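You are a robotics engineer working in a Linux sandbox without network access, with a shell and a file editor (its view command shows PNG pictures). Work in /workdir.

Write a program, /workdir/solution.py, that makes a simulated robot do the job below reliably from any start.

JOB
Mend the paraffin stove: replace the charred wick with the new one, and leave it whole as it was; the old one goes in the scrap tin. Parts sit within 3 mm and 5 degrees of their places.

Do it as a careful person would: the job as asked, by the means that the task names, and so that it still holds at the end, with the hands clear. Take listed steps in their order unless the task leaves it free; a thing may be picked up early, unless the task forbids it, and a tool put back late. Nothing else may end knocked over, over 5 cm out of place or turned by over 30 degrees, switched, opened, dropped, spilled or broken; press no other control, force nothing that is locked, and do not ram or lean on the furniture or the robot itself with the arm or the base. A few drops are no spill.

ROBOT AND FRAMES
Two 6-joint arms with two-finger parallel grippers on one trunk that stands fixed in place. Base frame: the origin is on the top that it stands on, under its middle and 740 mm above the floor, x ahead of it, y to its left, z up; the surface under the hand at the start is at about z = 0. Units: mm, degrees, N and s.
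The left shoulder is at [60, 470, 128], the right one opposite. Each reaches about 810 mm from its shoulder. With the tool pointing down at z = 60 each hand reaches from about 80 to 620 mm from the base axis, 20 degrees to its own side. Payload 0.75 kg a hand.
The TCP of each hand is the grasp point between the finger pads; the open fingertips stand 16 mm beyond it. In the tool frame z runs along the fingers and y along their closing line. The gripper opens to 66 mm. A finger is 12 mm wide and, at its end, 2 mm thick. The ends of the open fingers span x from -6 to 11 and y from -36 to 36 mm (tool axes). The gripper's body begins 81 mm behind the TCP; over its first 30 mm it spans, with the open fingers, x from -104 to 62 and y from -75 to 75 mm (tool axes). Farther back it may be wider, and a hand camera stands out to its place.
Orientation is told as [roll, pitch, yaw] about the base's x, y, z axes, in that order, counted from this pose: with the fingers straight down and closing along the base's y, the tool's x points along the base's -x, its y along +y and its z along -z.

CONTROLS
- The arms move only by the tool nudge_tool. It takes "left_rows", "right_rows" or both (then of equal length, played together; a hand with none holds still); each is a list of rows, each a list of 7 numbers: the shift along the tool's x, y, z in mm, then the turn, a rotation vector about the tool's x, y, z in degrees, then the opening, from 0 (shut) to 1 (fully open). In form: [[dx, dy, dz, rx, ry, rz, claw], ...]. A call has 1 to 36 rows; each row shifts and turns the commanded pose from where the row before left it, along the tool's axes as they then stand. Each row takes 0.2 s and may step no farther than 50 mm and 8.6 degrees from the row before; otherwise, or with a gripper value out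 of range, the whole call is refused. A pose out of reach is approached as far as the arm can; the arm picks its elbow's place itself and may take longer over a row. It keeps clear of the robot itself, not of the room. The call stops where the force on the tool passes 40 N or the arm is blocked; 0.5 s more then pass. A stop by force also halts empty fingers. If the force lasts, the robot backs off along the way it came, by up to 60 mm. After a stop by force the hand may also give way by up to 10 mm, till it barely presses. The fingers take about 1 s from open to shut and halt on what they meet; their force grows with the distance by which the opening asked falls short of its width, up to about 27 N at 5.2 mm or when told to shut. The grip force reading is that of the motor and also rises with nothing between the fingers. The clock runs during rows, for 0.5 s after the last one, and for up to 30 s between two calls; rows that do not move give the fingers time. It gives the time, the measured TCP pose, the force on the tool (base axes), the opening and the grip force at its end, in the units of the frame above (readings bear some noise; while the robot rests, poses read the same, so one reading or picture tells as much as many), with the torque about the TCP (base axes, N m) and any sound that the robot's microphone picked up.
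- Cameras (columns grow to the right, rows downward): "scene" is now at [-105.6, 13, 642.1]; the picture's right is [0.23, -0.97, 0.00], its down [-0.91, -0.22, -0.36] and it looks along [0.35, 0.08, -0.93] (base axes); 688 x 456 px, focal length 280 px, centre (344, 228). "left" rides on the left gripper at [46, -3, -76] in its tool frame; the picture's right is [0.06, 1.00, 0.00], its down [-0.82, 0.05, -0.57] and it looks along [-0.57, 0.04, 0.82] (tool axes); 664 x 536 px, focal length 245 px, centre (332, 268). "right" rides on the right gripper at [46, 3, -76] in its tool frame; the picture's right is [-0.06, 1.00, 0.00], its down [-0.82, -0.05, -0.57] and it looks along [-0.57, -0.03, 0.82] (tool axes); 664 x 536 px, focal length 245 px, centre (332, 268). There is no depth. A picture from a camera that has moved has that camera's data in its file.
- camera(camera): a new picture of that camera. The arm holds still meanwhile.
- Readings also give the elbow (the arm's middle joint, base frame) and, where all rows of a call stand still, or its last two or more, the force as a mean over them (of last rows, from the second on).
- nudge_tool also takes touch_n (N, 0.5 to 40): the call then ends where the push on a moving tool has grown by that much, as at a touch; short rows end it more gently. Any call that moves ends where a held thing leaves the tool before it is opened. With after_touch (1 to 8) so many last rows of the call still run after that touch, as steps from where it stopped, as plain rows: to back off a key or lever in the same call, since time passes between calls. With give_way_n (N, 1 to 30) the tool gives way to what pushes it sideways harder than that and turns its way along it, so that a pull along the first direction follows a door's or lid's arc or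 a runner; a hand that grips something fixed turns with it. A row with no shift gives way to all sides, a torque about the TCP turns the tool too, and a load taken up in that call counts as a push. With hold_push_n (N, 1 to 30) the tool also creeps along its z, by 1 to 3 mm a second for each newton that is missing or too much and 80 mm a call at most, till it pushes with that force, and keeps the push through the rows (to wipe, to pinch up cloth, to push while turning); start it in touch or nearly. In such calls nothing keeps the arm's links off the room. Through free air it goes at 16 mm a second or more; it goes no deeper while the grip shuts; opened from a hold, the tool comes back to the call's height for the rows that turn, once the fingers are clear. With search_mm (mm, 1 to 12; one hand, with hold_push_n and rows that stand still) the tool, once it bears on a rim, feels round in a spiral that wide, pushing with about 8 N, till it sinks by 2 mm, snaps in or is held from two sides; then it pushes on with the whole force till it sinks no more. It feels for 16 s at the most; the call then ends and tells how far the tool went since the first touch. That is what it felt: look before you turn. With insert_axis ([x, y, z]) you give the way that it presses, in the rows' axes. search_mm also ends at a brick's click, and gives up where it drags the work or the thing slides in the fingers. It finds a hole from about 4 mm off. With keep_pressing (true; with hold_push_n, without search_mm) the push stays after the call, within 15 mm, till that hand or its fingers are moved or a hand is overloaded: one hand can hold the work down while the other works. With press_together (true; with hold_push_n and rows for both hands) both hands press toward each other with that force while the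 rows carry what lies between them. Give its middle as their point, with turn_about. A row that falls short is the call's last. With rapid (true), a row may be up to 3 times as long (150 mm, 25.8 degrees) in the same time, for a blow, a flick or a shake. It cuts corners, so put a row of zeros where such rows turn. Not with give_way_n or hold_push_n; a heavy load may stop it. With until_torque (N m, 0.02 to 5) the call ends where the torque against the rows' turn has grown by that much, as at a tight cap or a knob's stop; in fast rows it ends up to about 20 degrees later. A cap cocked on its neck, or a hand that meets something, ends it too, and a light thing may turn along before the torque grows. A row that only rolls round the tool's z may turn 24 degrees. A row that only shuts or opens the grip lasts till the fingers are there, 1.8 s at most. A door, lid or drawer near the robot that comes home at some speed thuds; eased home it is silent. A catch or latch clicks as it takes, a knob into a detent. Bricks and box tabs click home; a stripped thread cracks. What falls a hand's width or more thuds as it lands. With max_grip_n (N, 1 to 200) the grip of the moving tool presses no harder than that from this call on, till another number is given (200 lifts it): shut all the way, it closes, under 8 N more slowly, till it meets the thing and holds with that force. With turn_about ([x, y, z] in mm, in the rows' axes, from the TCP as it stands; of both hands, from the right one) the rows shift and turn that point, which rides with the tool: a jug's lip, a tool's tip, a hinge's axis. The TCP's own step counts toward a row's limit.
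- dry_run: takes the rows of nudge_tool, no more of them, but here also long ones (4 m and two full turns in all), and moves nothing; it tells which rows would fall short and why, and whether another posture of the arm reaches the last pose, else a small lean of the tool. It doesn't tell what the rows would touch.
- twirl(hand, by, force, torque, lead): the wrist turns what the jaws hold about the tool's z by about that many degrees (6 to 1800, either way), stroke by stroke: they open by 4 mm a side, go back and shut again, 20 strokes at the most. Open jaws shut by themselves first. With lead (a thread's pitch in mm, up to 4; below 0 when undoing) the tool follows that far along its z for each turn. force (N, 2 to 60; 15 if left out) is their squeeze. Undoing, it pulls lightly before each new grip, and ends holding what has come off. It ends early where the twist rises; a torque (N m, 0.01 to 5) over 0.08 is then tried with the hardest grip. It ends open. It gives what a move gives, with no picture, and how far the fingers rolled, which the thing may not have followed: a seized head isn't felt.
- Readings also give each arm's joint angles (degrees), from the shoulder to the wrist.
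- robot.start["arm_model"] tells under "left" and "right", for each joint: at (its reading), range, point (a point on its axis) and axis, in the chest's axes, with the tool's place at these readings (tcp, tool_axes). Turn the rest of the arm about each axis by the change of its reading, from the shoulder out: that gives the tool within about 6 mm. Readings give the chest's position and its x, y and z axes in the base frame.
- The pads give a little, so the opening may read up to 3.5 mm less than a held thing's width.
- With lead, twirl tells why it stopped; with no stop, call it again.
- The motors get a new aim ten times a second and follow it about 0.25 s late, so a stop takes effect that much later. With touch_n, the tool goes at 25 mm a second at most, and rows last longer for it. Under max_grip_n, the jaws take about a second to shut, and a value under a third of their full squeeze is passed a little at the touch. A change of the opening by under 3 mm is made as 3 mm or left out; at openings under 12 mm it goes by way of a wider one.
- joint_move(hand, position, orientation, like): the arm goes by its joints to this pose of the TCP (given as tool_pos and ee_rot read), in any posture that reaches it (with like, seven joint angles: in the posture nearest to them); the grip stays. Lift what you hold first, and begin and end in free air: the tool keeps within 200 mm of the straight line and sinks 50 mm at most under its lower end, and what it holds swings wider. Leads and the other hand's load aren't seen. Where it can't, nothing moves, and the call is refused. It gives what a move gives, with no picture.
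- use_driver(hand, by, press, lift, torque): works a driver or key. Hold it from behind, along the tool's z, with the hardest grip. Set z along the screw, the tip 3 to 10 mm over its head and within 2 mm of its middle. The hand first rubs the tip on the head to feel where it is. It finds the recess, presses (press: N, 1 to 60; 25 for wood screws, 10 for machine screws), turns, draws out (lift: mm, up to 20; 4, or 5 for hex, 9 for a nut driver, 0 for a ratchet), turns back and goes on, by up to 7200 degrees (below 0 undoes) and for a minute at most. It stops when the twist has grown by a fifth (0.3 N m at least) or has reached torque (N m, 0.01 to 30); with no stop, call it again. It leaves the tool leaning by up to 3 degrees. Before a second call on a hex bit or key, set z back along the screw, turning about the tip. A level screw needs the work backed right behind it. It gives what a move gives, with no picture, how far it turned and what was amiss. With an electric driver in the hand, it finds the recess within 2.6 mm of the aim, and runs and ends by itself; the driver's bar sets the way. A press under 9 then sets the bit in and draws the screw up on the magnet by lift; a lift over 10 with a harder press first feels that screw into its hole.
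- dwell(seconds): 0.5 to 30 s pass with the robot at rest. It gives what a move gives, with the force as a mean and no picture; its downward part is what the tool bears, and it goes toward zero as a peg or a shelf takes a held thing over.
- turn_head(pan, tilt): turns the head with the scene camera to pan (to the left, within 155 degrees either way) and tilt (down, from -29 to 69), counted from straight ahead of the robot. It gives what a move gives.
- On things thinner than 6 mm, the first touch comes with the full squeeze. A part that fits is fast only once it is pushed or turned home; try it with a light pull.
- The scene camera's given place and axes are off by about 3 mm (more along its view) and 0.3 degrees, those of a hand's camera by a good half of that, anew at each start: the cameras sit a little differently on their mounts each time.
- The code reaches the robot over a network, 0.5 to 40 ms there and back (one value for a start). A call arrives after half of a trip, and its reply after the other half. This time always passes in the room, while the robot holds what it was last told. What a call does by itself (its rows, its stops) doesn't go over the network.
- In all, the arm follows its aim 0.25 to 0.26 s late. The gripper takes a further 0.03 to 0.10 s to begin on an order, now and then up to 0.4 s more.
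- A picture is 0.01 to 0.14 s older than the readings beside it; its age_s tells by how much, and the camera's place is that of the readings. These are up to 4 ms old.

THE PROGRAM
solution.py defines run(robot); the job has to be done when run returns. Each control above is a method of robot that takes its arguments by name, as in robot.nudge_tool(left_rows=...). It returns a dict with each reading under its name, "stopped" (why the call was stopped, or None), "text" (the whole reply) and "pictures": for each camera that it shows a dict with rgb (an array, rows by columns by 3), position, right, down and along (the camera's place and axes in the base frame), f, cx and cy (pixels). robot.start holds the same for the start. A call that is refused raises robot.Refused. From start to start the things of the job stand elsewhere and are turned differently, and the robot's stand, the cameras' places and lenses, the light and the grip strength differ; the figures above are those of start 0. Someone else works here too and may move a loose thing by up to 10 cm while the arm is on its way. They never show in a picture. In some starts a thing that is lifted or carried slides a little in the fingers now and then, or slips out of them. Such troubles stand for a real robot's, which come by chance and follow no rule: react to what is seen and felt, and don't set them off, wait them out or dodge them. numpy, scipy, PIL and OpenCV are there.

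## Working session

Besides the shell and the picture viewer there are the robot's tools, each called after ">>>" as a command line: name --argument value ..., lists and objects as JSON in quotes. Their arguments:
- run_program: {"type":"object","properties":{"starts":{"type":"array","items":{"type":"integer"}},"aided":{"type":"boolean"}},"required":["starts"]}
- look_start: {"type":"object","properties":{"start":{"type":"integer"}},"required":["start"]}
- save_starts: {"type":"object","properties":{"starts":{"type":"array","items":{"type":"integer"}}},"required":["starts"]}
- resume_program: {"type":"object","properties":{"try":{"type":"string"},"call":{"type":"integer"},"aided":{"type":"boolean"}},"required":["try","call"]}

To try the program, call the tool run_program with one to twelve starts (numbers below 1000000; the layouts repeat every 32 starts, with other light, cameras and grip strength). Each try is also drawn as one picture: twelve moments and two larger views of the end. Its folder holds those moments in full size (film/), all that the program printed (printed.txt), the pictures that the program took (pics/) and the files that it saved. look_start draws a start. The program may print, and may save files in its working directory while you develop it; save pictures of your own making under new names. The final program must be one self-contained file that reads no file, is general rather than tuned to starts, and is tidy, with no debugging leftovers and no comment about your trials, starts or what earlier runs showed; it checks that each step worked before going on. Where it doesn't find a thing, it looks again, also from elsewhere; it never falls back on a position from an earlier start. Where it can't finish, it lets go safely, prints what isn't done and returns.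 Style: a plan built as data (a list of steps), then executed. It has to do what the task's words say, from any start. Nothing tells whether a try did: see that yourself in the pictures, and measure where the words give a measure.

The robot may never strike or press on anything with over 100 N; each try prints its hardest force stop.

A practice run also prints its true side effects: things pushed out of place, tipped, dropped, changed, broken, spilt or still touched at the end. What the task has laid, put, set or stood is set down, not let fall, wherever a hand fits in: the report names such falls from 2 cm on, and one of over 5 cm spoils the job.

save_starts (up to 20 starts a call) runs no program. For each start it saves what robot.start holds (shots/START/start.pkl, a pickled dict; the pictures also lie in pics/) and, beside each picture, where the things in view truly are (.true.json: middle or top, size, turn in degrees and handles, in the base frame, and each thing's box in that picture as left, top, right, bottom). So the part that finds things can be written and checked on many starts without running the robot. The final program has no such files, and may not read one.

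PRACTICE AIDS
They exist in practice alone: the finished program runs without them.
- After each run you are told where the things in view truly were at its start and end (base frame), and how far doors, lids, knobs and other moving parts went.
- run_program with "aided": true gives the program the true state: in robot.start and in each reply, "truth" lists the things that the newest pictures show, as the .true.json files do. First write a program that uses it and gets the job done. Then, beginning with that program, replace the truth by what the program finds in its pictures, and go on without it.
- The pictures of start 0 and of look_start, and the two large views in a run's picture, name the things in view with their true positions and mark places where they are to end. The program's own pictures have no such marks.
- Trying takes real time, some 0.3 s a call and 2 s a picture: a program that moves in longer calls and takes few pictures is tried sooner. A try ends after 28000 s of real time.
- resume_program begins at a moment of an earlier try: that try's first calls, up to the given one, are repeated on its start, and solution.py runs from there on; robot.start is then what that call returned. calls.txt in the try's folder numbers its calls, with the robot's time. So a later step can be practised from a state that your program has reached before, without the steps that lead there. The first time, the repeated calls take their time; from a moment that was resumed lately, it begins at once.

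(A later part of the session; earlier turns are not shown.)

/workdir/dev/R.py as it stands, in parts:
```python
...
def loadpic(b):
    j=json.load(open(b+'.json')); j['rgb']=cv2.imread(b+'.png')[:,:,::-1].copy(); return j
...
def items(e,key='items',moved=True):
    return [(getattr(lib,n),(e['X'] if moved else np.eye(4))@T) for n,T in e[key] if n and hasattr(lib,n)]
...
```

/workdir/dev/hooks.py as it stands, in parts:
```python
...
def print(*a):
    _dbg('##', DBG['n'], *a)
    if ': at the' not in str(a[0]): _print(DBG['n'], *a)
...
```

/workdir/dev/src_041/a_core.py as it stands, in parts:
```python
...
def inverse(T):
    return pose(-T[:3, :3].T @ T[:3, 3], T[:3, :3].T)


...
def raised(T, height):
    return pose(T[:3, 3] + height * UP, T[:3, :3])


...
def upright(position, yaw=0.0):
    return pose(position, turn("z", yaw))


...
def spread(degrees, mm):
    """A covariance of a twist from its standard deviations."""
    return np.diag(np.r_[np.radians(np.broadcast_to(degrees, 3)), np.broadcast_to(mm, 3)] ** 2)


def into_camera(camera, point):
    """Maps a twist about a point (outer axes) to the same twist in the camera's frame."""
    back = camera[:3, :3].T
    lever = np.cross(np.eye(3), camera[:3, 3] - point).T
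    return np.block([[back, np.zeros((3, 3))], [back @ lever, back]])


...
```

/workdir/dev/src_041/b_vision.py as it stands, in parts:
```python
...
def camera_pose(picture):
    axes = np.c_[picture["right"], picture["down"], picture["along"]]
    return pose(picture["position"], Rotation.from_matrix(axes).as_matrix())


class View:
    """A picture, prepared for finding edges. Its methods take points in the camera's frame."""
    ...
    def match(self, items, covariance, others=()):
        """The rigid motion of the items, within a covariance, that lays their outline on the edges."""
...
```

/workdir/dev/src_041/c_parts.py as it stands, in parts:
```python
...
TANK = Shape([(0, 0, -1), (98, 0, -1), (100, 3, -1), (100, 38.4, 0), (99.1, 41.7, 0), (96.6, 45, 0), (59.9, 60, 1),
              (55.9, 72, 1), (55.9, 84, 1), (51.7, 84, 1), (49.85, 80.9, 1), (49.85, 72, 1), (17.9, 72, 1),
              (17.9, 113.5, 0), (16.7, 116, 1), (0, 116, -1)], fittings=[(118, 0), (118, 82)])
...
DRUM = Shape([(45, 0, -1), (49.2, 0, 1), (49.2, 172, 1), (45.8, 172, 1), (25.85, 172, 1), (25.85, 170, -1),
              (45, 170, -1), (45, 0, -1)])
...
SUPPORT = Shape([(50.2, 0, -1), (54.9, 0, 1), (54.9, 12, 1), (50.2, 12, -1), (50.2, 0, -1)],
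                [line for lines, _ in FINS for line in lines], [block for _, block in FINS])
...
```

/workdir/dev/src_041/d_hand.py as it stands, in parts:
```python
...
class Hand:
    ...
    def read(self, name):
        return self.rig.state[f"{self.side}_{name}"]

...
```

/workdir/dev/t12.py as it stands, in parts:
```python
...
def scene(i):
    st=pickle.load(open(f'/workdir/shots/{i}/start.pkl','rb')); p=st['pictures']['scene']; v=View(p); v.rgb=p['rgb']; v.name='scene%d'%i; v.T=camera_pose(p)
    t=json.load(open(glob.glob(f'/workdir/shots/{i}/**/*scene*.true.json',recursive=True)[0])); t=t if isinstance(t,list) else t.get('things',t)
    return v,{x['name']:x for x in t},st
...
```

>>> run_program --starts '[54614,55639,56664,57689,58714,59739,60764,61789,62814,63839,64864,65889]'

```text
start 54614: the program ran to its end; ended at 859 s after 684 calls; force stops 0; side effects: none; picture: runs/041_start54614/film.png
truly, at the start (base frame, mm): new wick middle [115.0, 296.0, 26.0], turned -136.0 degrees; flame spreader middle [170.0, 100.0, 204.0], turned -90.0 degrees; stove drum middle [170.0, 100.0, 158.0], turned -90.0 degrees; pan support middle [170.0, 100.0, 249.0], turned -90.0 degrees; stove scrap top [170.0, -220.0, 4.0], turned -116.0 degrees; leaflet middle [476.0, 344.0, 133.0], turned -101.0 degrees; scrap tin middle [170.0, -220.0, 15.0], turned -116.0 degrees; paraffin stove middle [170.0, 91.0, 58.0], turned -90.0 degrees
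truly, at the end (base frame, mm): flame spreader middle [171.0, 97.0, 204.0], turned -90.0 degrees; stove drum middle [172.0, 98.0, 158.0], turned -92.0 degrees; pan support middle [172.0, 99.0, 249.0], turned -90.0 degrees; charred wick middle [169.0, -217.0, 30.0], turned -71.0 degrees; stove scrap top [170.0, -220.0, 4.0], turned -116.0 degrees; leaflet middle [476.0, 344.0, 133.0], turned -101.0 degrees; scrap tin middle [170.0, -220.0, 15.0], turned -116.0 degrees
pan support: at the table
drum: at the table
flame spreader: at the table
outer flame tube: at the table
inner flame tube: at the table
collar: at the table
charred wick: at the scrap tin
new wick: at the stove
collar: at the stove
inner flame tube: at the stove
outer flame tube: at the stove
flame spreader: at the stove
drum: at the stove
pan support: at the stove

start 55639: the program ran to its end; ended at 806 s after 650 calls; force stops 0; side effects: none; picture: runs/041_start55639/film.png
truly, at the start (base frame, mm): new wick middle [88.0, 301.0, 26.0], turned 138.0 degrees; flame spreader middle [170.0, 100.0, 204.0], turned -90.0 degrees; stove drum middle [170.0, 100.0, 158.0], turned -90.0 degrees; pan support middle [170.0, 100.0, 249.0], turned -90.0 degrees; stove scrap top [141.0, -276.0, 4.0], turned -89.0 degrees; leaflet middle [457.0, 312.0, 133.0], turned -82.0 degrees; scrap tin middle [141.0, -276.0, 15.0], turned -89.0 degrees; paraffin stove middle [170.0, 91.0, 58.0], turned -90.0 degrees
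truly, at the end (base frame, mm): flame spreader middle [171.0, 98.0, 204.0], turned -90.0 degrees; stove drum middle [171.0, 98.0, 158.0], turned -87.0 degrees; pan support middle [171.0, 98.0, 249.0], turned -90.0 degrees; charred wick middle [144.0, -275.0, 30.0], turned -42.0 degrees; stove scrap top [140.0, -275.0, 4.0], turned -89.0 degrees; leaflet middle [457.0, 312.0, 133.0], turned -82.0 degrees; scrap tin middle [140.0, -275.0, 15.0], turned -89.0 degrees
pan support: at the table
drum: at the table
flame spreader: at the table
outer flame tube: at the table
inner flame tube: at the table
collar: at the table
charred wick: at the scrap tin
new wick: at the stove
collar: at the stove
inner flame tube: at the stove
outer flame tube: at the stove
flame spreader: at the stove
drum: at the stove
pan support: at the stove

start 56664: the program ran to its end; ended at 822 s after 626 calls; force stops 0; side effects: none; picture: runs/041_start56664/film.png
truly, at the start (base frame, mm): new wick middle [92.0, 251.0, 26.0], turned -85.0 degrees; flame spreader middle [170.0, 100.0, 204.0], turned -90.0 degrees; stove drum middle [170.0, 100.0, 158.0], turned -90.0 degrees; pan support middle [170.0, 100.0, 249.0], turned -90.0 degrees; stove scrap top [101.0, -241.0, 4.0], turned -84.0 degrees; leaflet middle [473.0, 448.0, 133.0], turned -103.0 degrees; paraffin stove middle [170.0, 91.0, 58.0], turned -90.0 degrees; scrap tin middle [101.0, -241.0, 15.0], turned -84.0 degrees
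truly, at the end (base frame, mm): flame spreader middle [170.0, 101.0, 204.0], turned -89.0 degrees; stove drum middle [171.0, 100.0, 158.0], turned -89.0 degrees; pan support middle [171.0, 101.0, 249.0], turned -91.0 degrees; charred wick middle [100.0, -242.0, 30.0], turned -85.0 degrees; stove scrap top [101.0, -241.0, 4.0], turned -84.0 degrees; leaflet middle [473.0, 448.0, 133.0], turned -103.0 degrees; scrap tin middle [101.0, -241.0, 15.0], turned -84.0 degrees
pan support: at the table
drum: at the table
flame spreader: at the table
outer flame tube: at the table
inner flame tube: at the table
collar: at the table
charred wick: at the scrap tin
new wick: at the stove
collar: at the stove
inner flame tube: at the stove
outer flame tube: at the stove
flame spreader: at the stove
drum: at the stove
pan support: at the stove

start 57689: the program ran to its end; ended at 806 s after 621 calls; force stops 0; side effects: none; picture: runs/041_start57689/film.png
truly, at the start (base frame, mm): new wick middle [95.0, 240.0, 26.0], turned -51.0 degrees; flame spreader middle [170.0, 0.0, 204.0], turned -90.0 degrees; stove drum middle [170.0, 0.0, 158.0], turned -90.0 degrees; pan support middle [170.0, 0.0, 249.0], turned -90.0 degrees; stove scrap top [87.0, -268.0, 4.0], turned -96.0 degrees; leaflet middle [387.0, 354.0, 133.0], turned -84.0 degrees; scrap tin middle [87.0, -268.0, 15.0], turned -96.0 degrees
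truly, at the end (base frame, mm): flame spreader middle [170.0, 0.0, 204.0], turned -89.0 degrees; stove drum middle [170.0, -1.0, 158.0], turned -89.0 degrees; pan support middle [170.0, 0.0, 249.0], turned -90.0 degrees; charred wick middle [89.0, -266.0, 30.0], turned -141.0 degrees; stove scrap top [88.0, -265.0, 4.0], turned -95.0 degrees; leaflet middle [387.0, 354.0, 133.0], turned -84.0 degrees; scrap tin middle [88.0, -265.0, 15.0], turned -95.0 degrees
pan support: at the table
drum: at the table
flame spreader: at the table
outer flame tube: at the table
inner flame tube: at the table
collar: at the table
charred wick: at the scrap tin
the collar has been moved
new wick: at the stove
collar: at the stove
inner flame tube: at the stove
outer flame tube: at the stove
flame spreader: at the stove
drum: at the stove
pan support: at the stove

start 58714: the program ran to its end; ended at 877 s after 689 calls; force stops 0; side effects: none; picture: runs/041_start58714/film.png
truly, at the start (base frame, mm): new wick middle [5.0, 171.0, 26.0], turned -158.0 degrees; flame spreader middle [170.0, 0.0, 204.0], turned -90.0 degrees; stove drum middle [170.0, 0.0, 158.0], turned -90.0 degrees; pan support middle [170.0, 0.0, 249.0], turned -90.0 degrees; stove scrap top [147.0, -235.0, 4.0], turned -102.0 degrees; leaflet middle [420.0, 301.0, 133.0], turned -99.0 degrees; scrap tin middle [147.0, -235.0, 15.0], turned -102.0 degrees
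truly, at the end (base frame, mm): flame spreader middle [170.0, -2.0, 204.0], turned -90.0 degrees; stove drum middle [171.0, -2.0, 158.0], turned -88.0 degrees; pan support middle [169.0, -2.0, 249.0], turned -90.0 degrees; charred wick middle [149.0, -235.0, 30.0], turned -72.0 degrees; stove scrap top [147.0, -235.0, 4.0], turned -102.0 degrees; leaflet middle [420.0, 301.0, 133.0], turned -99.0 degrees; scrap tin middle [147.0, -235.0, 15.0], turned -102.0 degrees
pan support: at the table
drum: at the table
flame spreader: at the table
outer flame tube: at the table
inner flame tube: at the table
collar: at the table
charred wick: at the scrap tin
new wick: at the stove
collar: at the stove
inner flame tube: at the stove
outer flame tube: at the stove
flame spreader: at the stove
drum: at the stove
pan support: at the stove

start 59739: the program ran to its end; ended at 1007 s after 786 calls; force stops 0; side effects: none; picture: runs/041_start59739/film.png
truly, at the start (base frame, mm): new wick middle [17.0, 204.0, 26.0], turned -109.0 degrees; flame spreader middle [170.0, 100.0, 204.0], turned -90.0 degrees; stove drum middle [170.0, 100.0, 158.0], turned -90.0 degrees; pan support middle [170.0, 100.0, 249.0], turned -90.0 degrees; stove scrap top [145.0, -133.0, 4.0], turned -83.0 degrees; leaflet middle [439.0, 409.0, 133.0], turned -94.0 degrees; paraffin stove middle [170.0, 91.0, 58.0], turned -90.0 degrees
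truly, at the end (base frame, mm): flame spreader middle [171.0, 96.0, 204.0], turned -90.0 degrees; stove drum middle [171.0, 96.0, 158.0], turned -87.0 degrees; pan support middle [172.0, 97.0, 249.0], turned -90.0 degrees; charred wick middle [147.0, -132.0, 30.0], turned -66.0 degrees; leaflet middle [439.0, 409.0, 133.0], turned -94.0 degrees
pan support: at the table
drum: at the table
flame spreader: at the table
outer flame tube: the right hand was stopped: stopped in row 3 (right hand): the held thing left the tool; the commanded pose is now the measured one
the outer flame tube has slipped out
outer flame tube: the right hand was stopped: stopped in row 1 (right hand): the held thing left the tool; the commanded pose is now the measured one
the outer flame tube has slipped out
outer flame tube: at the table
inner flame tube: at the table
collar: at the table
charred wick: at the scrap tin
new wick: at the stove
collar: the right hand was stopped: stopped in row 6 (right hand): the held thing left the tool; the commanded pose is now the measured one
the collar has slipped out
collar: at the stove
inner flame tube: at the stove
outer flame tube: at the stove
flame spreader: at the stove
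drum: at the stove
pan support: the right hand was stopped: stopped in row 3 (right hand): the held thing left the tool; the commanded pose is now the measured one
the pan support has slipped out
pan support: at the stove

start 60764: the program ran to its end; ended at 1086 s after 844 calls; force stops 0; side effects: none; picture: runs/041_start60764/film.png
truly, at the start (base frame, mm): new wick middle [136.0, 258.0, 26.0], turned 86.0 degrees; flame spreader middle [170.0, 100.0, 204.0], turned -90.0 degrees; stove drum middle [170.0, 100.0, 158.0], turned -90.0 degrees; pan support middle [170.0, 100.0, 249.0], turned -90.0 degrees; stove scrap top [36.0, -216.0, 4.0], turned -75.0 degrees; leaflet middle [471.0, 417.0, 133.0], turned -81.0 degrees; paraffin stove middle [170.0, 91.0, 58.0], turned -90.0 degrees
truly, at the end (base frame, mm): flame spreader middle [170.0, 98.0, 204.0], turned -90.0 degrees; stove drum middle [171.0, 98.0, 158.0], turned -88.0 degrees; pan support middle [170.0, 99.0, 249.0], turned -90.0 degrees; charred wick middle [37.0, -215.0, 30.0], turned -45.0 degrees; stove scrap top [36.0, -213.0, 4.0], turned -75.0 degrees; leaflet middle [471.0, 417.0, 133.0], turned -81.0 degrees
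pan support: at the table
drum: at the table
flame spreader: at the table
outer flame tube: at the table
inner flame tube: at the table
collar: at the table
charred wick: at the scrap tin
new wick: at the stove
collar: at the stove
inner flame tube: at the stove
outer flame tube: at the stove
flame spreader: at the stove
drum: at the stove
pan support: at the stove

start 61789: the program ran to its end; ended at 844 s after 682 calls; force stops 0; side effects: none; picture: runs/041_start61789/film.png
truly, at the start (base frame, mm): new wick middle [67.0, 229.0, 26.0], turned 128.0 degrees; flame spreader middle [170.0, 50.0, 204.0], turned -90.0 degrees; stove drum middle [170.0, 50.0, 158.0], turned -90.0 degrees; pan support middle [170.0, 50.0, 249.0], turned -90.0 degrees; stove scrap top [59.0, -203.0, 4.0], turned -92.0 degrees; leaflet middle [377.0, 395.0, 133.0], turned -97.0 degrees; paraffin stove middle [170.0, 41.0, 58.0], turned -90.0 degrees
truly, at the end (base frame, mm): flame spreader middle [170.0, 51.0, 204.0], turned -90.0 degrees; stove drum middle [170.0, 50.0, 158.0], turned -86.0 degrees; pan support middle [170.0, 50.0, 249.0], turned -90.0 degrees; charred wick middle [60.0, -202.0, 30.0], turned -46.0 degrees; stove scrap top [58.0, -202.0, 4.0], turned -92.0 degrees; leaflet middle [377.0, 395.0, 133.0], turned -97.0 degrees; scrap tin middle [58.0, -202.0, 15.0], turned -92.0 degrees
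pan support: at the table
drum: at the table
flame spreader: at the table
outer flame tube: at the table
inner flame tube: at the table
collar: at the table
charred wick: at the scrap tin
new wick: at the stove
collar: at the stove
inner flame tube: at the stove
outer flame tube: at the stove
flame spreader: at the stove
drum: at the stove
pan support: the right hand was stopped: stopped in row 18 (right hand): the held thing left the tool; the commanded pose is now the measured one
the pan support has slipped out
pan support: at the stove

start 62814: the program ran to its end; ended at 864 s after 684 calls; force stops 0; side effects: none; picture: runs/041_start62814/film.png
truly, at the start (base frame, mm): new wick middle [2.0, 312.0, 26.0], turned -117.0 degrees; flame spreader middle [170.0, 100.0, 204.0], turned -90.0 degrees; stove drum middle [170.0, 100.0, 158.0], turned -90.0 degrees; pan support middle [170.0, 100.0, 249.0], turned -90.0 degrees; stove scrap top [76.0, -218.0, 4.0], turned -64.0 degrees; leaflet middle [411.0, 462.0, 133.0], turned -108.0 degrees; paraffin stove middle [170.0, 91.0, 58.0], turned -90.0 degrees
truly, at the end (base frame, mm): flame spreader middle [173.0, 99.0, 204.0], turned -90.0 degrees; stove drum middle [171.0, 98.0, 158.0], turned -91.0 degrees; pan support middle [171.0, 98.0, 249.0], turned -91.0 degrees; charred wick middle [76.0, -216.0, 30.0], turned -50.0 degrees; stove scrap top [76.0, -217.0, 4.0], turned -64.0 degrees; leaflet middle [411.0, 462.0, 133.0], turned -108.0 degrees; scrap tin middle [76.0, -217.0, 15.0], turned -64.0 degrees
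pan support: at the table
drum: at the table
flame spreader: at the table
outer flame tube: at the table
inner flame tube: at the table
collar: at the table
charred wick: at the scrap tin
new wick: the fingers are held up on their way down
new wick: at the stove
collar: at the stove
inner flame tube: at the stove
outer flame tube: at the stove
flame spreader: at the stove
drum: at the stove
pan support: at the stove

start 63839: the program ran to its end; ended at 809 s after 650 calls; force stops 0; side effects: none; picture: runs/041_start63839/film.png
truly, at the start (base frame, mm): new wick middle [105.0, 263.0, 26.0], turned -99.0 degrees; flame spreader middle [170.0, 50.0, 204.0], turned -90.0 degrees; stove drum middle [170.0, 50.0, 158.0], turned -90.0 degrees; pan support middle [170.0, 50.0, 249.0], turned -90.0 degrees; stove scrap top [135.0, -208.0, 4.0], turned -108.0 degrees; leaflet middle [397.0, 326.0, 133.0], turned -91.0 degrees; paraffin stove middle [170.0, 41.0, 58.0], turned -90.0 degrees; scrap tin middle [135.0, -208.0, 15.0], turned -108.0 degrees
truly, at the end (base frame, mm): flame spreader middle [170.0, 51.0, 204.0], turned -90.0 degrees; stove drum middle [171.0, 51.0, 158.0], turned -92.0 degrees; pan support middle [170.0, 51.0, 249.0], turned -90.0 degrees; charred wick middle [134.0, -206.0, 30.0], turned -64.0 degrees; stove scrap top [135.0, -207.0, 4.0], turned -108.0 degrees; leaflet middle [397.0, 326.0, 133.0], turned -91.0 degrees; scrap tin middle [135.0, -207.0, 15.0], turned -108.0 degrees
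pan support: at the table
drum: at the table
flame spreader: at the table
outer flame tube: at the table
inner flame tube: at the table
collar: at the table
charred wick: at the scrap tin
the collar has been moved
new wick: at the stove
collar: at the stove
inner flame tube: at the stove
outer flame tube: at the stove
flame spreader: at the stove
drum: at the stove
pan support: at the stove

start 64864: the program ran to its end; ended at 946 s after 759 calls; force stops 0; side effects: none; picture: runs/041_start64864/film.png
truly, at the start (base frame, mm): new wick middle [126.0, 292.0, 26.0], turned 65.0 degrees; flame spreader middle [170.0, 100.0, 204.0], turned -90.0 degrees; stove drum middle [170.0, 100.0, 158.0], turned -90.0 degrees; pan support middle [170.0, 100.0, 249.0], turned -90.0 degrees; stove scrap top [121.0, -244.0, 4.0], turned -124.0 degrees; leaflet middle [466.0, 497.0, 133.0], turned -95.0 degrees; paraffin stove middle [170.0, 91.0, 58.0], turned -90.0 degrees; scrap tin middle [121.0, -244.0, 15.0], turned -124.0 degrees
truly, at the end (base frame, mm): flame spreader middle [171.0, 99.0, 204.0], turned -90.0 degrees; stove drum middle [171.0, 100.0, 158.0], turned -92.0 degrees; pan support middle [170.0, 100.0, 249.0], turned -90.0 degrees; charred wick middle [121.0, -241.0, 30.0], turned -79.0 degrees; stove scrap top [121.0, -244.0, 4.0], turned -124.0 degrees; leaflet middle [466.0, 497.0, 133.0], turned -95.0 degrees; scrap tin middle [121.0, -244.0, 15.0], turned -124.0 degrees
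pan support: at the table
drum: at the table
flame spreader: at the table
outer flame tube: at the table
inner flame tube: at the table
collar: at the table
charred wick: at the scrap tin
new wick: at the stove
collar: at the stove
inner flame tube: at the stove
outer flame tube: at the stove
flame spreader: at the stove
drum: at the stove
pan support: at the stove

start 65889: the program ran to its end; ended at 907 s after 740 calls; force stops 0; side effects: none; picture: runs/041_start65889/film.png
truly, at the start (base frame, mm): new wick middle [156.0, 242.0, 26.0], turned 136.0 degrees; flame spreader middle [170.0, 50.0, 204.0], turned -90.0 degrees; stove drum middle [170.0, 50.0, 158.0], turned -90.0 degrees; pan support middle [170.0, 50.0, 249.0], turned -90.0 degrees; stove scrap top [29.0, -195.0, 4.0], turned -68.0 degrees; leaflet middle [463.0, 246.0, 133.0], turned -91.0 degrees; paraffin stove middle [170.0, 41.0, 58.0], turned -90.0 degrees
truly, at the end (base frame, mm): flame spreader middle [170.0, 50.0, 204.0], turned -90.0 degrees; stove drum middle [168.0, 50.0, 158.0], turned -92.0 degrees; pan support middle [169.0, 51.0, 249.0], turned -90.0 degrees; charred wick middle [31.0, -196.0, 30.0], turned -97.0 degrees; stove scrap top [29.0, -194.0, 4.0], turned -68.0 degrees; leaflet middle [463.0, 246.0, 133.0], turned -91.0 degrees
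pan support: at the table
drum: at the table
flame spreader: at the table
outer flame tube: at the table
inner flame tube: at the table
collar: the charred wick comes along with it
collar: at the table
charred wick: at the scrap tin
new wick: at the stove
collar: at the stove
inner flame tube: at the stove
outer flame tube: at the stove
flame spreader: at the stove
drum: at the stove
pan support: at the stove
```

```bash
cd /workdir && cat src/*.py > dev/S.py && sed -n 1,22p dev/R.py && ls runs/041_start59739/ runs/041_start59739/film && ls runs/041_start59739/pics | grep -c png; ls runs/041_start59739/pics | grep scene.png | sed -n '1,4p;$p'; for d in runs/041*; do echo $d $(ls $d/pics | grep -c scene.png); done
```

```text
"""dev tools on the current API: logs, overlays, bundle adjustment"""
import sys,glob,json,pickle,cv2,numpy as np
sys.path.insert(0,'/workdir/dev')
import S as lib
from S import *
import scipy.sparse as sp
np.set_printoptions(precision=2,suppress=True,linewidth=200)
def rundir(n): return glob.glob(f'/workdir/runs/{n}*')[0]
def loadpic(b):
    j=json.load(open(b+'.json')); j['rgb']=cv2.imread(b+'.png')[:,:,::-1].copy(); return j
def loadlog(n):
    d=rundir(n); log=pickle.load(open(d+'/log.pkl','rb'))
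    fs=sorted(glob.glob(d+'/pics/*.png')); sums=[]
    for f in fs: sums.append(float(cv2.GaussianBlur(cv2.imread(f).astype(np.float32),(0,0),.8).sum(dtype=np.float64)))
    sums=np.array(sums)
    for e in log: e['file']=fs[int(np.argmin(abs(sums-e['sum'])))][:-4]
    return log
def view(e):
    p=loadpic(e['file']); v=View(p); v.rgb=p['rgb']; v.name=e['file'].split('/')[-1]
    v.free=np.unpackbits(e['free'])[:v.free.size].reshape(v.free.shape).astype(bool); return v
def items(e,key='items',moved=True):
    return [(getattr(lib,n),(e['X'] if moved else np.eye(4))@T) for n,T in e[key] if n and hasattr(lib,n)]
runs/041_start59739/:
calls.txt
film
film.png
pics
printed.txt
solution.py

runs/041_start59739/film:
00_0s.png
01_50s.png
02_94s.png
03_155s.png
04_219s.png
05_315s.png
06_437s.png
07_534s.png
08_601s.png
09_728s.png
10_869s.png
11_1007s.png
185
000_scene.png
002_scene.png
016_scene.png
039_scene.png
787_scene.png
runs/041_start54614 22
runs/041_start55639 22
runs/041_start56664 22
runs/041_start57689 22
runs/041_start58714 22
runs/041_start59739 26
runs/041_start60764 24
runs/041_start61789 24
runs/041_start62814 23
runs/041_start63839 22
runs/041_start64864 24
runs/041_start65889 23
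```

```bash
cd /workdir && python3 - <<'E'
from PIL import Image, ImageDraw
import glob
ds=sorted(glob.glob('runs/041_*'))
W=Image.new('RGB',(3*604,4*400))
for i,d in enumerate(ds):
    im=Image.open(d+'/film.png').convert('RGB').crop((18,600,622,1000)); ImageDraw.Draw(im).text((500,5),d[9:],fill=(255,0,0))
    W.paste(im,((i%3)*604,(i//3)*400))
W.save('dev/pics/ends041.png')
E
```

```text
Traceback (most recent call last):
  File "<stdin>", line 8, in <module>
FileNotFoundError: [Errno 2] No such file or directory: 'dev/pics/ends041.png'
```

View /workdir/dev/pics/ends041.png

```text
The path /workdir/dev/pics/ends041.png does not exist. Please provide a valid path.
```

```bash
cd /workdir && mkdir -p pics && python3 - <<'E'
from PIL import Image, ImageDraw
import glob
ds=sorted(glob.glob('runs/041_*'))
W=Image.new('RGB',(3*604,4*400))
for i,d in enumerate(ds):
    im=Image.open(d+'/film.png').convert('RGB').crop((18,600,622,1000)); ImageDraw.Draw(im).text((500,5),d[9:],fill=(255,0,0))
    W.paste(im,((i%3)*604,(i//3)*400))
W.save('pics/ends041.png')
E
cat > dev/tank.py <<'E'
"""how far the tank slid, from the head's pictures; and the visible parts against its axis"""
from R import *
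END={54614:(100,(171,97),(172,98),(172,99)),55639:(100,(171,98),(171,98),(171,98)),56664:(100,(170,101),(171,100),(171,101)),
57689:(0,(170,0),(170,-1),(170,0)),58714:(0,(170,-2),(171,-2),(169,-2)),59739:(100,(171,96),(171,96),(172,97)),60764:(100,(170,98),(171,98),(170,99)),
61789:(50,(170,51),(170,50),(170,50)),62814:(100,(173,99),(171,98),(171,98)),63839:(50,(170,51),(171,51),(170,51)),64864:(100,(171,99),(171,100),(170,100)),65889:(50,(170,50),(168,50),(169,51))}
for st,(y,*parts) in END.items():
    fs=sorted(glob.glob(f'/workdir/runs/041_start{st}/pics/*scene.png'),key=lambda f:int(f.split('/')[-1].split('_')[0]))[1:]
    def where(f,T,cov):
        p=loadpic(f[:-4]); v=View(p); cam=camera_pose(p); b=into_camera(cam,T[:3,3]); C=inverse(cam)
        m=v.match([(TANK,C@T)],b@cov@b.T,[(DRUM,C@raised(T,72)),(SUPPORT,C@raised(T,232))]); return cam@m.motion@C@T,m.score
    T0,_=where(fs[0],upright((170,y,0)),spread(.3,4))
    a=[where(f,T0,spread(.01,(3,3,.01))) for f in fs[:2]]; b=[where(f,T0,spread(.01,(3,3,.01))) for f in fs[-1:]]
    A=np.mean([T[:2,3] for T,_ in a],0); d=b[0][0][:2,3]-A
    print(st,fs[-1][-13:],'slid',d.round(1),'sc',[round(s,2) for _,s in a+b],'spreader, drum, support off by',[round(float(np.linalg.norm(np.array(p)-(170,y)-d)),1) for p in parts])
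E
cd dev && python3 tank.py
```

```text
54614 680_scene.png slid [ 1.1 -2.5] sc [0.69, 0.68, 0.68] spreader, drum, support off by [0.5, 1.1, 1.8]
55639 650_scene.png slid [ 0.7 -2.1] sc [0.75, 0.77, 0.77] spreader, drum, support off by [0.3, 0.3, 0.3]
56664 627_scene.png slid [0.1 0.1] sc [0.76, 0.75, 0.74] spreader, drum, support off by [0.9, 0.9, 1.3]
57689 615_scene.png slid [-0.3 -0.1] sc [0.7, 0.7, 0.72] spreader, drum, support off by [0.3, 0.9, 0.3]
58714 684_scene.png slid [-0.5 -1.4] sc [0.71, 0.69, 0.73] spreader, drum, support off by [0.8, 1.6, 0.8]
59739 787_scene.png slid [ 1.  -3.4] sc [0.77, 0.73, 0.74] spreader, drum, support off by [0.6, 0.6, 1.0]
60764 841_scene.png slid [ 0.  -2.2] sc [0.69, 0.67, 0.71] spreader, drum, support off by [0.2, 1.0, 1.2]
61789 681_scene.png slid [ 0. -0.] sc [0.78, 0.78, 0.8] spreader, drum, support off by [1.0, 0.0, 0.0]
62814 676_scene.png slid [ 0.5 -1.7] sc [0.73, 0.73, 0.7] spreader, drum, support off by [2.6, 0.5, 0.5]
63839 652_scene.png slid [-0.3  0. ] sc [0.75, 0.75, 0.67] spreader, drum, support off by [1.0, 1.7, 1.0]
64864 741_scene.png slid [ 0.5 -1.6] sc [0.75, 0.74, 0.7] spreader, drum, support off by [0.8, 1.7, 1.7]
65889 741_scene.png slid [-0.1 -0.1] sc [0.73, 0.72, 0.62] spreader, drum, support off by [0.2, 1.9, 1.4]
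```

View /workdir/pics/ends041.png

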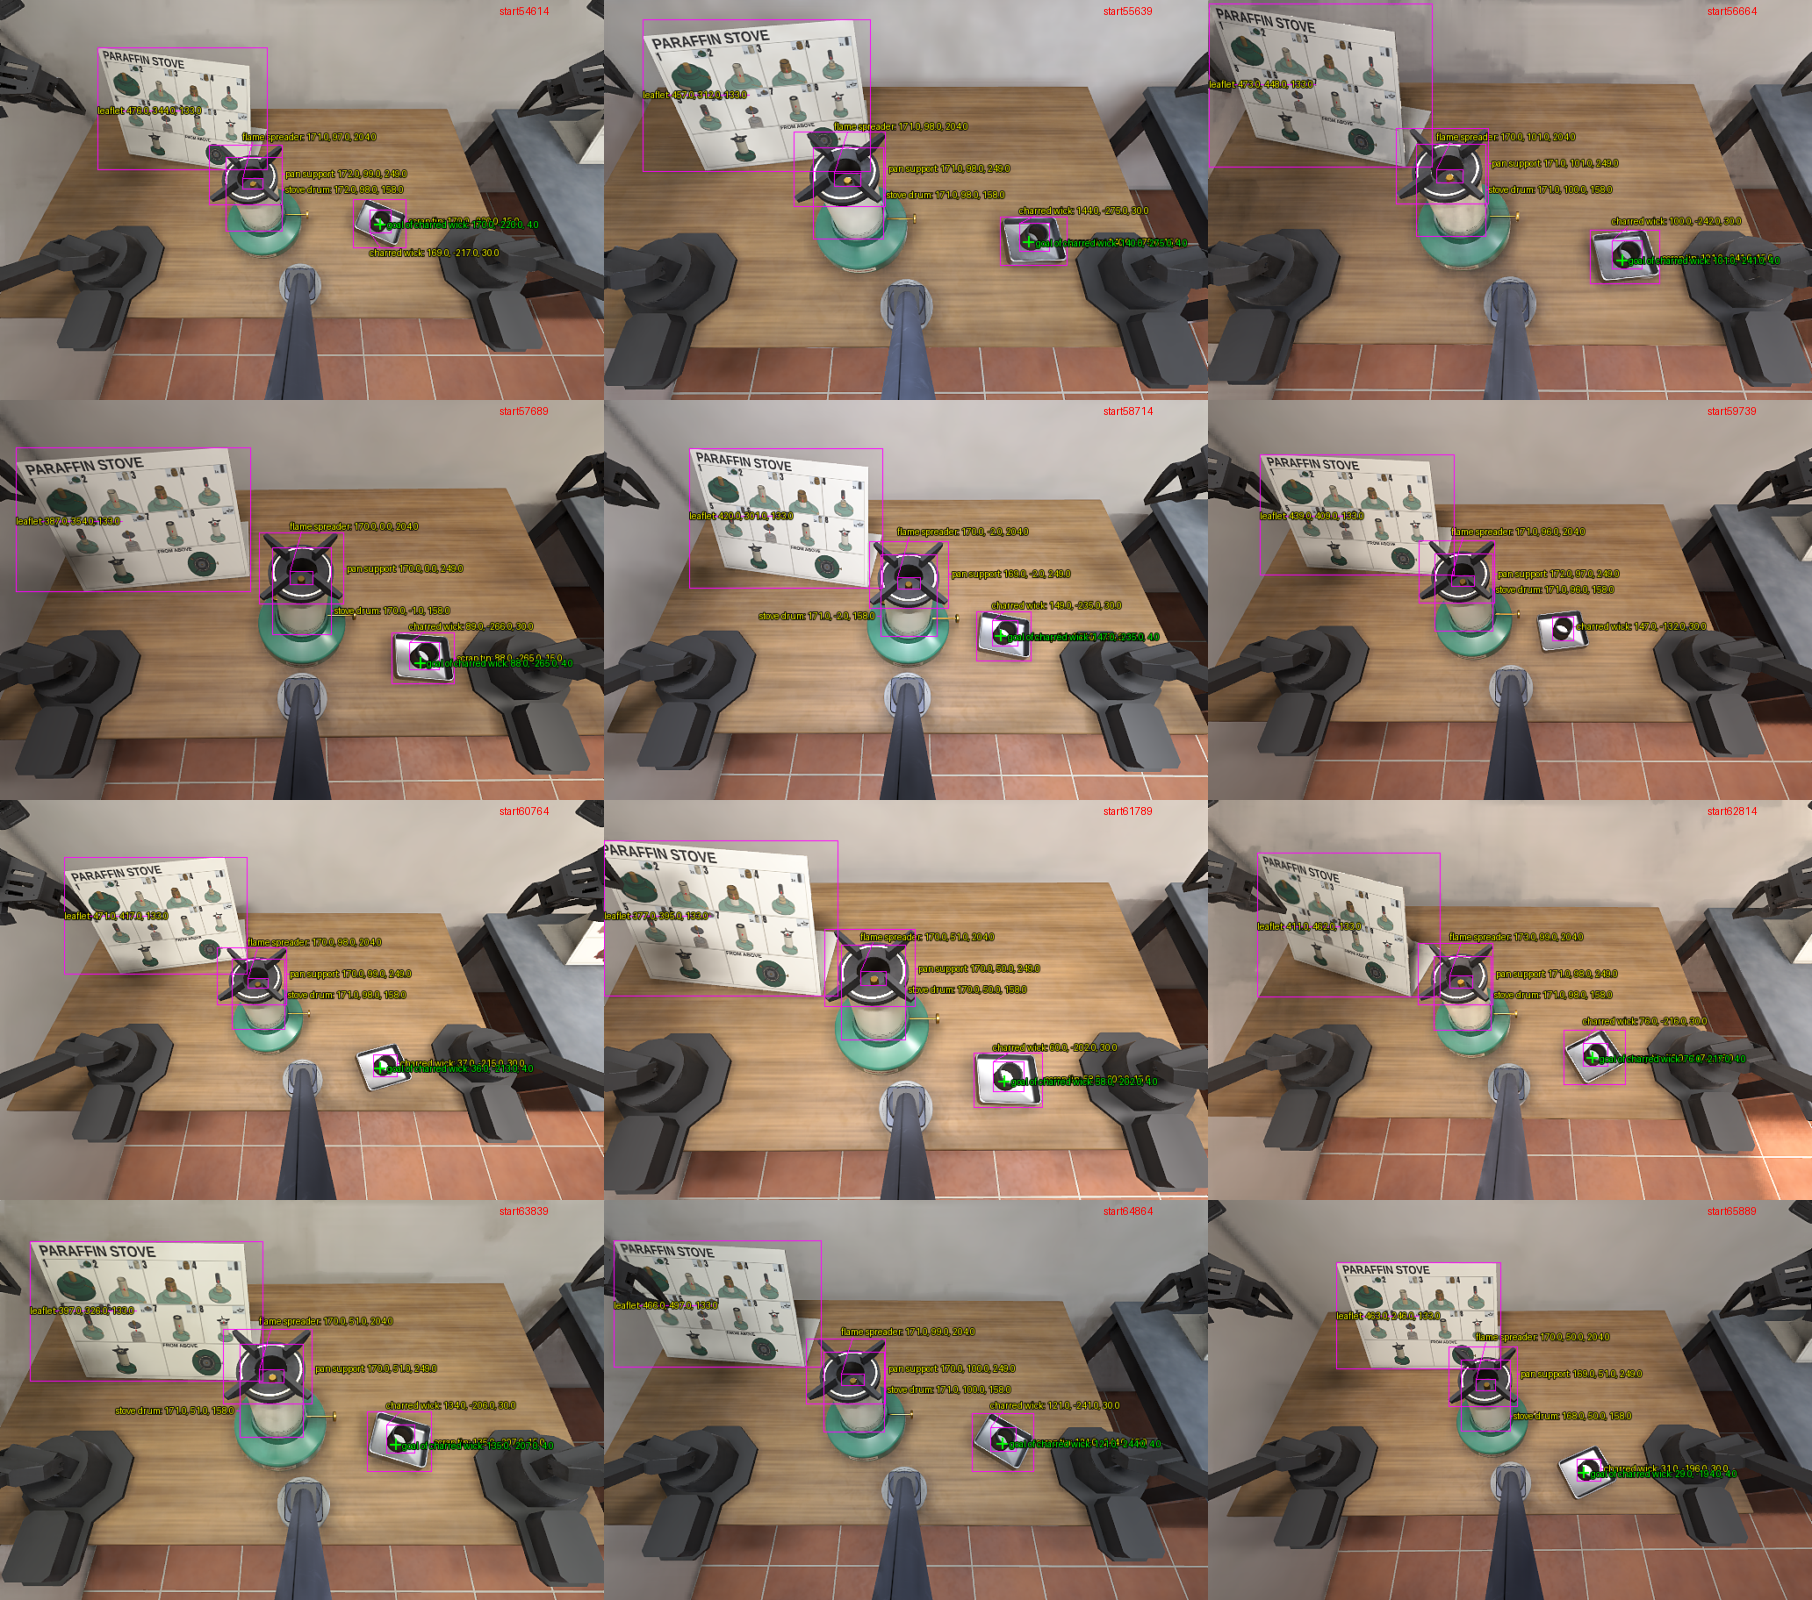

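```bash
cd /workdir && python3 - <<'E'
import re,glob,numpy as np
for d in sorted(glob.glob('runs/019*')+glob.glob('runs/020*')+glob.glob('runs/025*')+glob.glob('runs/033*')):
    T={}; snap=None
    for l in open(d+'/debug.txt'):
        m=re.match(r'\s+T (.*) \((.*)\)',l)
        if m: T[m[1]]=eval(m[2])
        if re.match(r'== \d+ drum->stove',l) and snap is None: snap=dict(T)
    if not snap: continue
    s=snap['paraffin stove']; e=T['paraffin stove']
    print(d[5:],[(k[:5],snap[k][0]-s[0],snap[k][1]-s[1]-9) for k in ('wick collar','inner flame tube','outer flame tube','flame spreader')],'end spreader',(T['flame spreader'][0]-e[0],T['flame spreader'][1]-e[1]-9))
E
sed -n 1,12p runs/041_start62814/calls.txt | cut -c1-200; grep -n camera runs/041_start62814/calls.txt | tail -62 | cut -c1-100 | head -45
```

```text
019_start2 [('wick ', 0, 0), ('inner', 0, -1), ('outer', 1, -1), ('flame', 1, -1)] end spreader (1, -1)
019_start30 [('wick ', 0, 0), ('inner', 0, 0), ('outer', 1, 0), ('flame', 0, 0)] end spreader (0, 0)
019_start5 [('wick ', 0, 0), ('inner', 0, 1), ('outer', 0, 0), ('flame', 0, 1)] end spreader (0, 1)
019_start6 [('wick ', 0, 0), ('inner', 0, 1), ('outer', 1, 0), ('flame', 1, 1)] end spreader (1, 1)
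020_start10 [('wick ', 0, 1), ('inner', 0, 0), ('outer', 1, 2), ('flame', 0, 0)] end spreader (0, 0)
020_start11 [('wick ', 0, 1), ('inner', 0, 0), ('outer', -2, 1), ('flame', 0, -1)] end spreader (0, -1)
020_start12 [('wick ', 0, -1), ('inner', -1, -1), ('outer', 0, -2), ('flame', 0, -2)] end spreader (0, -2)
020_start13 [('wick ', 1, -1), ('inner', 0, -1), ('outer', 1, -1), ('flame', 0, -1)] end spreader (0, -1)
020_start14 [('wick ', 1, 0), ('inner', 1, 0), ('outer', 0, 0), ('flame', 0, 1)] end spreader (0, 0)
020_start15 [('wick ', 0, 0), ('inner', -1, 0), ('outer', 0, 0), ('flame', -1, 1)] end spreader (-1, 1)
020_start16 [('wick ', 1, 0), ('inner', 0, 0), ('outer', 1, 1), ('flame', 0, 0)] end spreader (1, 0)
020_start17 [('wick ', 0, 0), ('inner', 1, 0), ('outer', 1, 1), ('flame', 0, 0)] end spreader (0, 0)
020_start18 [('wick ', -1, 1), ('inner', 0, 0), ('outer', -2, 1), ('flame', -1, 0)] end spreader (-1, 0)
020_start7 [('wick ', 0, 0), ('inner', 0, 0), ('outer', 0, 0), ('flame', 0, 0)] end spreader (0, 0)
020_start8 [('wick ', 1, 1), ('inner', 1, 0), ('outer', 0, 1), ('flame', 1, 0)] end spreader (1, 0)
020_start9 [('wick ', 0, 0), ('inner', 1, 0), ('outer', -1, 0), ('flame', 1, 0)] end spreader (1, 0)
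025_start19 [('wick ', 0, 1), ('inner', 0, 0), ('outer', 0, 1), ('flame', 0, 0)] end spreader (0, 0)
025_start20 [('wick ', 0, 0), ('inner', -1, 0), ('outer', -1, 1), ('flame', -1, 0)] end spreader (-1, 0)
025_start21 [('wick ', 0, 0), ('inner', 0, -1), ('outer', -1, 0), ('flame', 0, 0)] end spreader (0, 0)
025_start22 [('wick ', -1, 1), ('inner', 0, 0), ('outer', 0, 1), ('flame', 0, 0)] end spreader (0, 0)
025_start23 [('wick ', 0, 0), ('inner', 0, 0), ('outer', 1, 0), ('flame', 1, 0)] end spreader (1, 0)
025_start24 [('wick ', 1, 1), ('inner', 0, 1), ('outer', -1, 0), ('flame', 0, 1)] end spreader (0, 1)
025_start25 [('wick ', 2, 0), ('inner', 1, 0), ('outer', 2, 0), ('flame', 2, 0)] end spreader (2, 0)
025_start26 [('wick ', 0, 0), ('inner', 0, 1), ('outer', 1, 1), ('flame', 1, 1)] end spreader (1, 1)
025_start27 [('wick ', 0, 1), ('inner', 0, 1), ('outer', 0, 0), ('flame', 0, 0)] end spreader (0, 0)
025_start28 [('wick ', 0, -1), ('inner', 0, -1), ('outer', -1, -1), ('flame', 0, 0)] end spreader (0, 0)
025_start29 [('wick ', 1, 0), ('inner', 1, 0), ('outer', -1, 0), ('flame', 1, 0)] end spreader (1, 0)
025_start31 [('wick ', 0, 1), ('inner', 0, 1), ('outer', 0, 2), ('flame', 0, 1)] end spreader (0, 1)
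033_start33089 [('wick ', 0, 1), ('inner', 0, 0), ('outer', -1, 0), ('flame', 0, 0)] end spreader (0, 0)
1 2.0 s turn_head
2 2.0 s camera
3 10.2 s nudge_tool
4 13.9 s nudge_tool
5 13.9 s camera
6 16.5 s nudge_tool
7 16.5 s camera
8 20.0 s nudge_tool
9 24.0 s nudge_tool
10 24.0 s camera
11 26.3 s nudge_tool
12 26.3 s camera
443:443 594.8 s camera
451:451 600.5 s camera
456:456 603.9 s camera
464:464 609.3 s camera
472:472 617.5 s camera
473:473 618.0 s camera
475:475 626.9 s camera
478:478 628.8 s camera
483:483 633.0 s camera
492:492 641.7 s camera
494:494 649.6 s camera
498:498 653.3 s camera
503:503 657.4 s camera
510:510 662.9 s camera
512:512 664.1 s camera
521:521 674.5 s camera
522:522 675.1 s camera
524:524 682.6 s camera
527:527 684.8 s camera
530:530 687.3 s camera
538:538 695.1 s camera
540:540 700.6 s camera
542:542 702.0 s camera
546:546 705.2 s camera
548:548 706.5 s camera
555:555 714.0 s camera
556:556 714.6 s camera
559:559 732.1 s camera
564:564 735.9 s camera
568:568 739.1 s camera
575:575 747.7 s camera
579:579 761.6 s camera
580:580 762.1 s camera
581:581 762.6 s camera
585:585 767.6 s camera
586:586 768.1 s camera
594:594 774.0 s camera
595:595 774.5 s camera
597:597 775.8 s camera
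598:598 776.2 s camera
604:604 780.5 s camera
605:605 781.0 s camera
611:611 785.4 s camera
612:612 785.9 s camera
617:617 789.4 s camera
```

```bash
cd /workdir && python3 - <<'E'
import re,glob,numpy as np
for d in sorted(glob.glob('runs/025*')+glob.glob('runs/033*')):
    L=open(d+'/debug.txt').read().split('\n'); cur=''; prev=None; out=[]
    for i,l in enumerate(L):
        m=re.match(r'== \d+ (.*?->\w+)',l)
        if m: cur=m[1]
        m=re.match(r'\s+\d+-\d+ . (\w+)',l)
        if m and m[1]!='sight_load': last=m[1]
        m=re.match(r'\s+T paraffin stove \((.*)\)',l)
        if m:
            v=eval(m[1])
            if prev: out.append(f'{cur}/{last} {v[0]-prev[0]},{v[1]-prev[1]}')
            prev=v
    print(d[5:],out)
E
awk '/^== [0-9]+ new wick->stove/{f=1} /new wick: at the stove/{f=0} f' runs/040_start43339/debug.txt | cut -c1-200 | tail -42
```

```text
025_start19 ['new wick->stove/creep 1,-3']
025_start20 []
025_start21 []
025_start22 ['new wick->stove/creep 0,-1']
025_start23 ['new wick->stove/creep 1,-2']
025_start24 []
025_start25 ['collar->table/slide 0,-1', 'collar->table/slide -1,-1', 'collar->table/slide 0,-2', 'new wick->stove/creep 0,-2']
025_start26 ['charred wick->scrap/slide -1,-1', 'new wick->stove/creep 1,-3']
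025_start27 ['collar->table/slide 0,-1']
025_start28 []
025_start29 []
025_start31 ['new wick->stove/creep 0,-2']
033_start33089 ['charred wick->scrap/slide 0,-1']
== 295 new wick->stove left cost 2.4 lean 25 az 4 1 from [124. 148.   0.] goal [174.    0.4  72. ] yaw -0
   295-296 l travel  pad [125.8 151.8  86.1] lag [ 1.9  4.2 -0.9] F [-1.  7.  0.] gap 62.6
        m162 (297, 'left') WIC sc 0.80 seen 1.00 sur 3.5 rot 0.4 d [-4.81  2.16  0.03]
        m163 (297, 'left') WIC sc 0.80 seen 1.00 sur 0.0 rot 0.2 d [0.04 0.1  0.05]
   297-300 l settle  pad [120.1 146.3  67.9] lag [0. 0. 0.] F [ 2. -8. -4.] gap 62.6
        m164 (301, 'left') WIC sc 0.78 seen 1.00 sur 0.7 rot 0.3 d [-0.16 -0.11  0.63]
        m165 (301, 'left') WIC sc 0.77 seen 1.00 sur 0.0 rot 0.1 d [0.03 0.02 0.03]
   301-304 l creep True pad [119.7 146.6  36.8] lag [-0.2  2.1 -2.9] F [-0.  7. -1.] gap 62.6
        m166 (305, 'left') WIC sc 0.77 seen 1.00 sur 0.3 rot 0.1 d [-0.08  0.33  0.58]
   307-308 l set_gap  pad [120.8 145.5  38.4] lag [1.1 0.1 0.1] F [-1.  4. -0.] gap 44.6
   308-311 l slide True pad [121.3 144.5  59.2] lag [ 1.9 -0.6 -0.6] F [-0. -1. -7.] gap 44.6 load [120.3 144.7  20.8] tilt [0.4 0.1] yaw 0
        m167 (312, 'left') WIC sc 0.79 seen 0.79 sur 0.3 rot 0.4 d [ 0.77 -0.12  0.29]
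   311-312 l sight_load  pad [121.3 144.4  59.3] lag [ 1.9 -0.6 -0.6] F [-0. -1. -7.] gap 44.6 load [121.1 144.6  20.6] tilt [ 0.3 -0.2] yaw 0
   312-313 l travel  pad [175.2   1.3 175.9] lag [1.1 0.9 1.2] F [-2.  9. -2.] gap 44.6 load [175.2   1.7 137.2] tilt [-0.  -0.5] yaw -0
        m168 (314, 'left') WIC sc 0.85 seen 0.79 sur 0.0 rot 0.1 d [ 0.01 -0.01 -0.  ]
        m169 (314, 'left') TAN sc 0.83 seen 0.52 sur 0.2 rot 0.2 d [-0.23 -0.11 -0.07]
   313-314 l sight_load  pad [175.4   1.6 176.3] lag [1.1 0.9 1.2] F [-2.  9. -2.] gap 44.6 load [175.5   1.6 137.5] tilt [-0.1  0. ] yaw -0
   314-320 l settle  pad [173.4   1.5 159.3] lag [0. 0. 0.] F [-2. 10. -2.] gap 44.6 load [173.4   0.8 120.6] tilt [-0.1  1.2] yaw -1
        m170 (321, 'left') WIC sc 0.85 seen 0.80 sur 0.0 rot 0.1 d [ 0.01 -0.12  0.09]
        m171 (321, 'left') TAN sc 0.80 seen 0.53 sur 0.6 rot 0.1 d [-0.41 -0.18  0.59]
   320-321 l sight_load  pad [173.4   1.7 159.7] lag [0. 0. 0.] F [-2. 10. -2.] gap 44.6 load [173.6   1.  120.9] tilt [-0.  1.] yaw -1
        m172 (325, 'left') WIC sc 0.86 seen 0.80 sur 0.0 rot 0.0 d [-0.01  0.02 -0.02]
        m173 (325, 'left') TAN sc 0.79 seen 0.52 sur 1.3 rot 0.0 d [ 0.03  0.19 -0.45]
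   324-325 l sight_load  pad [174.2   1.  159.4] lag [0. 0. 0.] F [-1.  9. -3.] gap 44.6 load [174.4   0.4 120.6] tilt [-0.1  1. ] yaw -0
   314-325 l line_up True pad [174.2   1.  159.4] lag [0. 0. 0.] F [-1.  9. -3.] gap 44.6 load [174.4   0.4 120.6] tilt [-0.1  1. ] yaw -0
   325-330 l creep True pad [174.3  -0.2 145.1] lag [-0.1 -1.3 -0.1] F [-3. 10. -2.] gap 44.6 load [174.3   0.2 106.2] tilt [ 0.2 -0.5] yaw -1
   330-334 l slide True pad [174.   -0.6 116.5] lag [-0.4 -1.6  3.8] F [-0.  2.  7.] gap 44.6 load [173.8  -0.2  77.7] tilt [ 0.4 -0.6] yaw -0
        m174 (335, 'left') WIC sc 0.86 seen 0.80 sur 1.5 rot 1.8 d [ 0.03 -0.54 -1.12]
        m175 (335, 'left') TAN sc 0.80 seen 0.65 sur 0.6 rot 0.1 d [-0.36  0.27  0.51]
   334-335 l sight_load  pad [174.2  -0.2 116.6] lag [-0.4 -1.6  3.8] F [-0.  2.  7.] gap 44.6 load [173.6   1.5  77.8] tilt [ 0.9 -2.4] yaw -0
   337-341 l creep False pad [174.7  -2.2 111.7] lag [ 0.5 -1.8  3.5] F [-4. 17. 13.] gap 44.6 load [174.2  -0.4  72.9] tilt [ 0.9 -2.6] yaw -0
        m176 (342, 'left') WIC sc 0.86 seen 0.79 sur 0.5 rot 1.1 d [-0.14  0.41  0.55]
        m177 (342, 'left') TAN sc 0.79 seen 0.66 sur 20.8 rot 0.0 d [-0.13  1.19  1.84]
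   341-342 l sight_load  pad [174.2  -0.2 111.6] lag [ 0.5 -1.8  3.5] F [-4. 17. 13.] gap 44.6 load [173.7   1.   72.9] tilt [ 0.8 -1.6] yaw -0
   325-342 l push_home True pad [174.2  -0.2 111.6] lag [ 0.5 -1.8  3.5] F [-4. 17. 13.] gap 44.6 load [173.7   1.   72.9] tilt [ 0.8 -1.6] yaw -0
   342-343 l relax  pad [174.3  -0.2 111.4] lag [ 0.1  0.  -0.2] F [-2. 10.  3.] gap 44.6 load [174.    1.   72.7] tilt [ 0.6 -1.6] yaw -1
   343-344 l set_gap  pad [174.2  -2.  112.1] lag [ 0.  -1.7  0.5] F [-0.  2.  3.] gap 62.6
   344-349 l slide True pad [174.2  -2.6 145.1] lag [-0.1 -2.2 -6.6] F [-0. -1. -6.] gap 62.6
        m178 (350, 'left') TAN sc 0.78 seen 0.60 sur 0.6 rot 0.1 d [0.16 0.05 0.44]
        m179 (350, 'left') WIC sc 0.81 seen 1.00 sur 0.3 rot 0.3 d [-0.07  0.48 -0.85]
   349-350 l inspect  pad [174.   -2.4 145.3] lag [-0.1 -2.2 -6.6] F [-0. -1. -6.] gap 62.6
```

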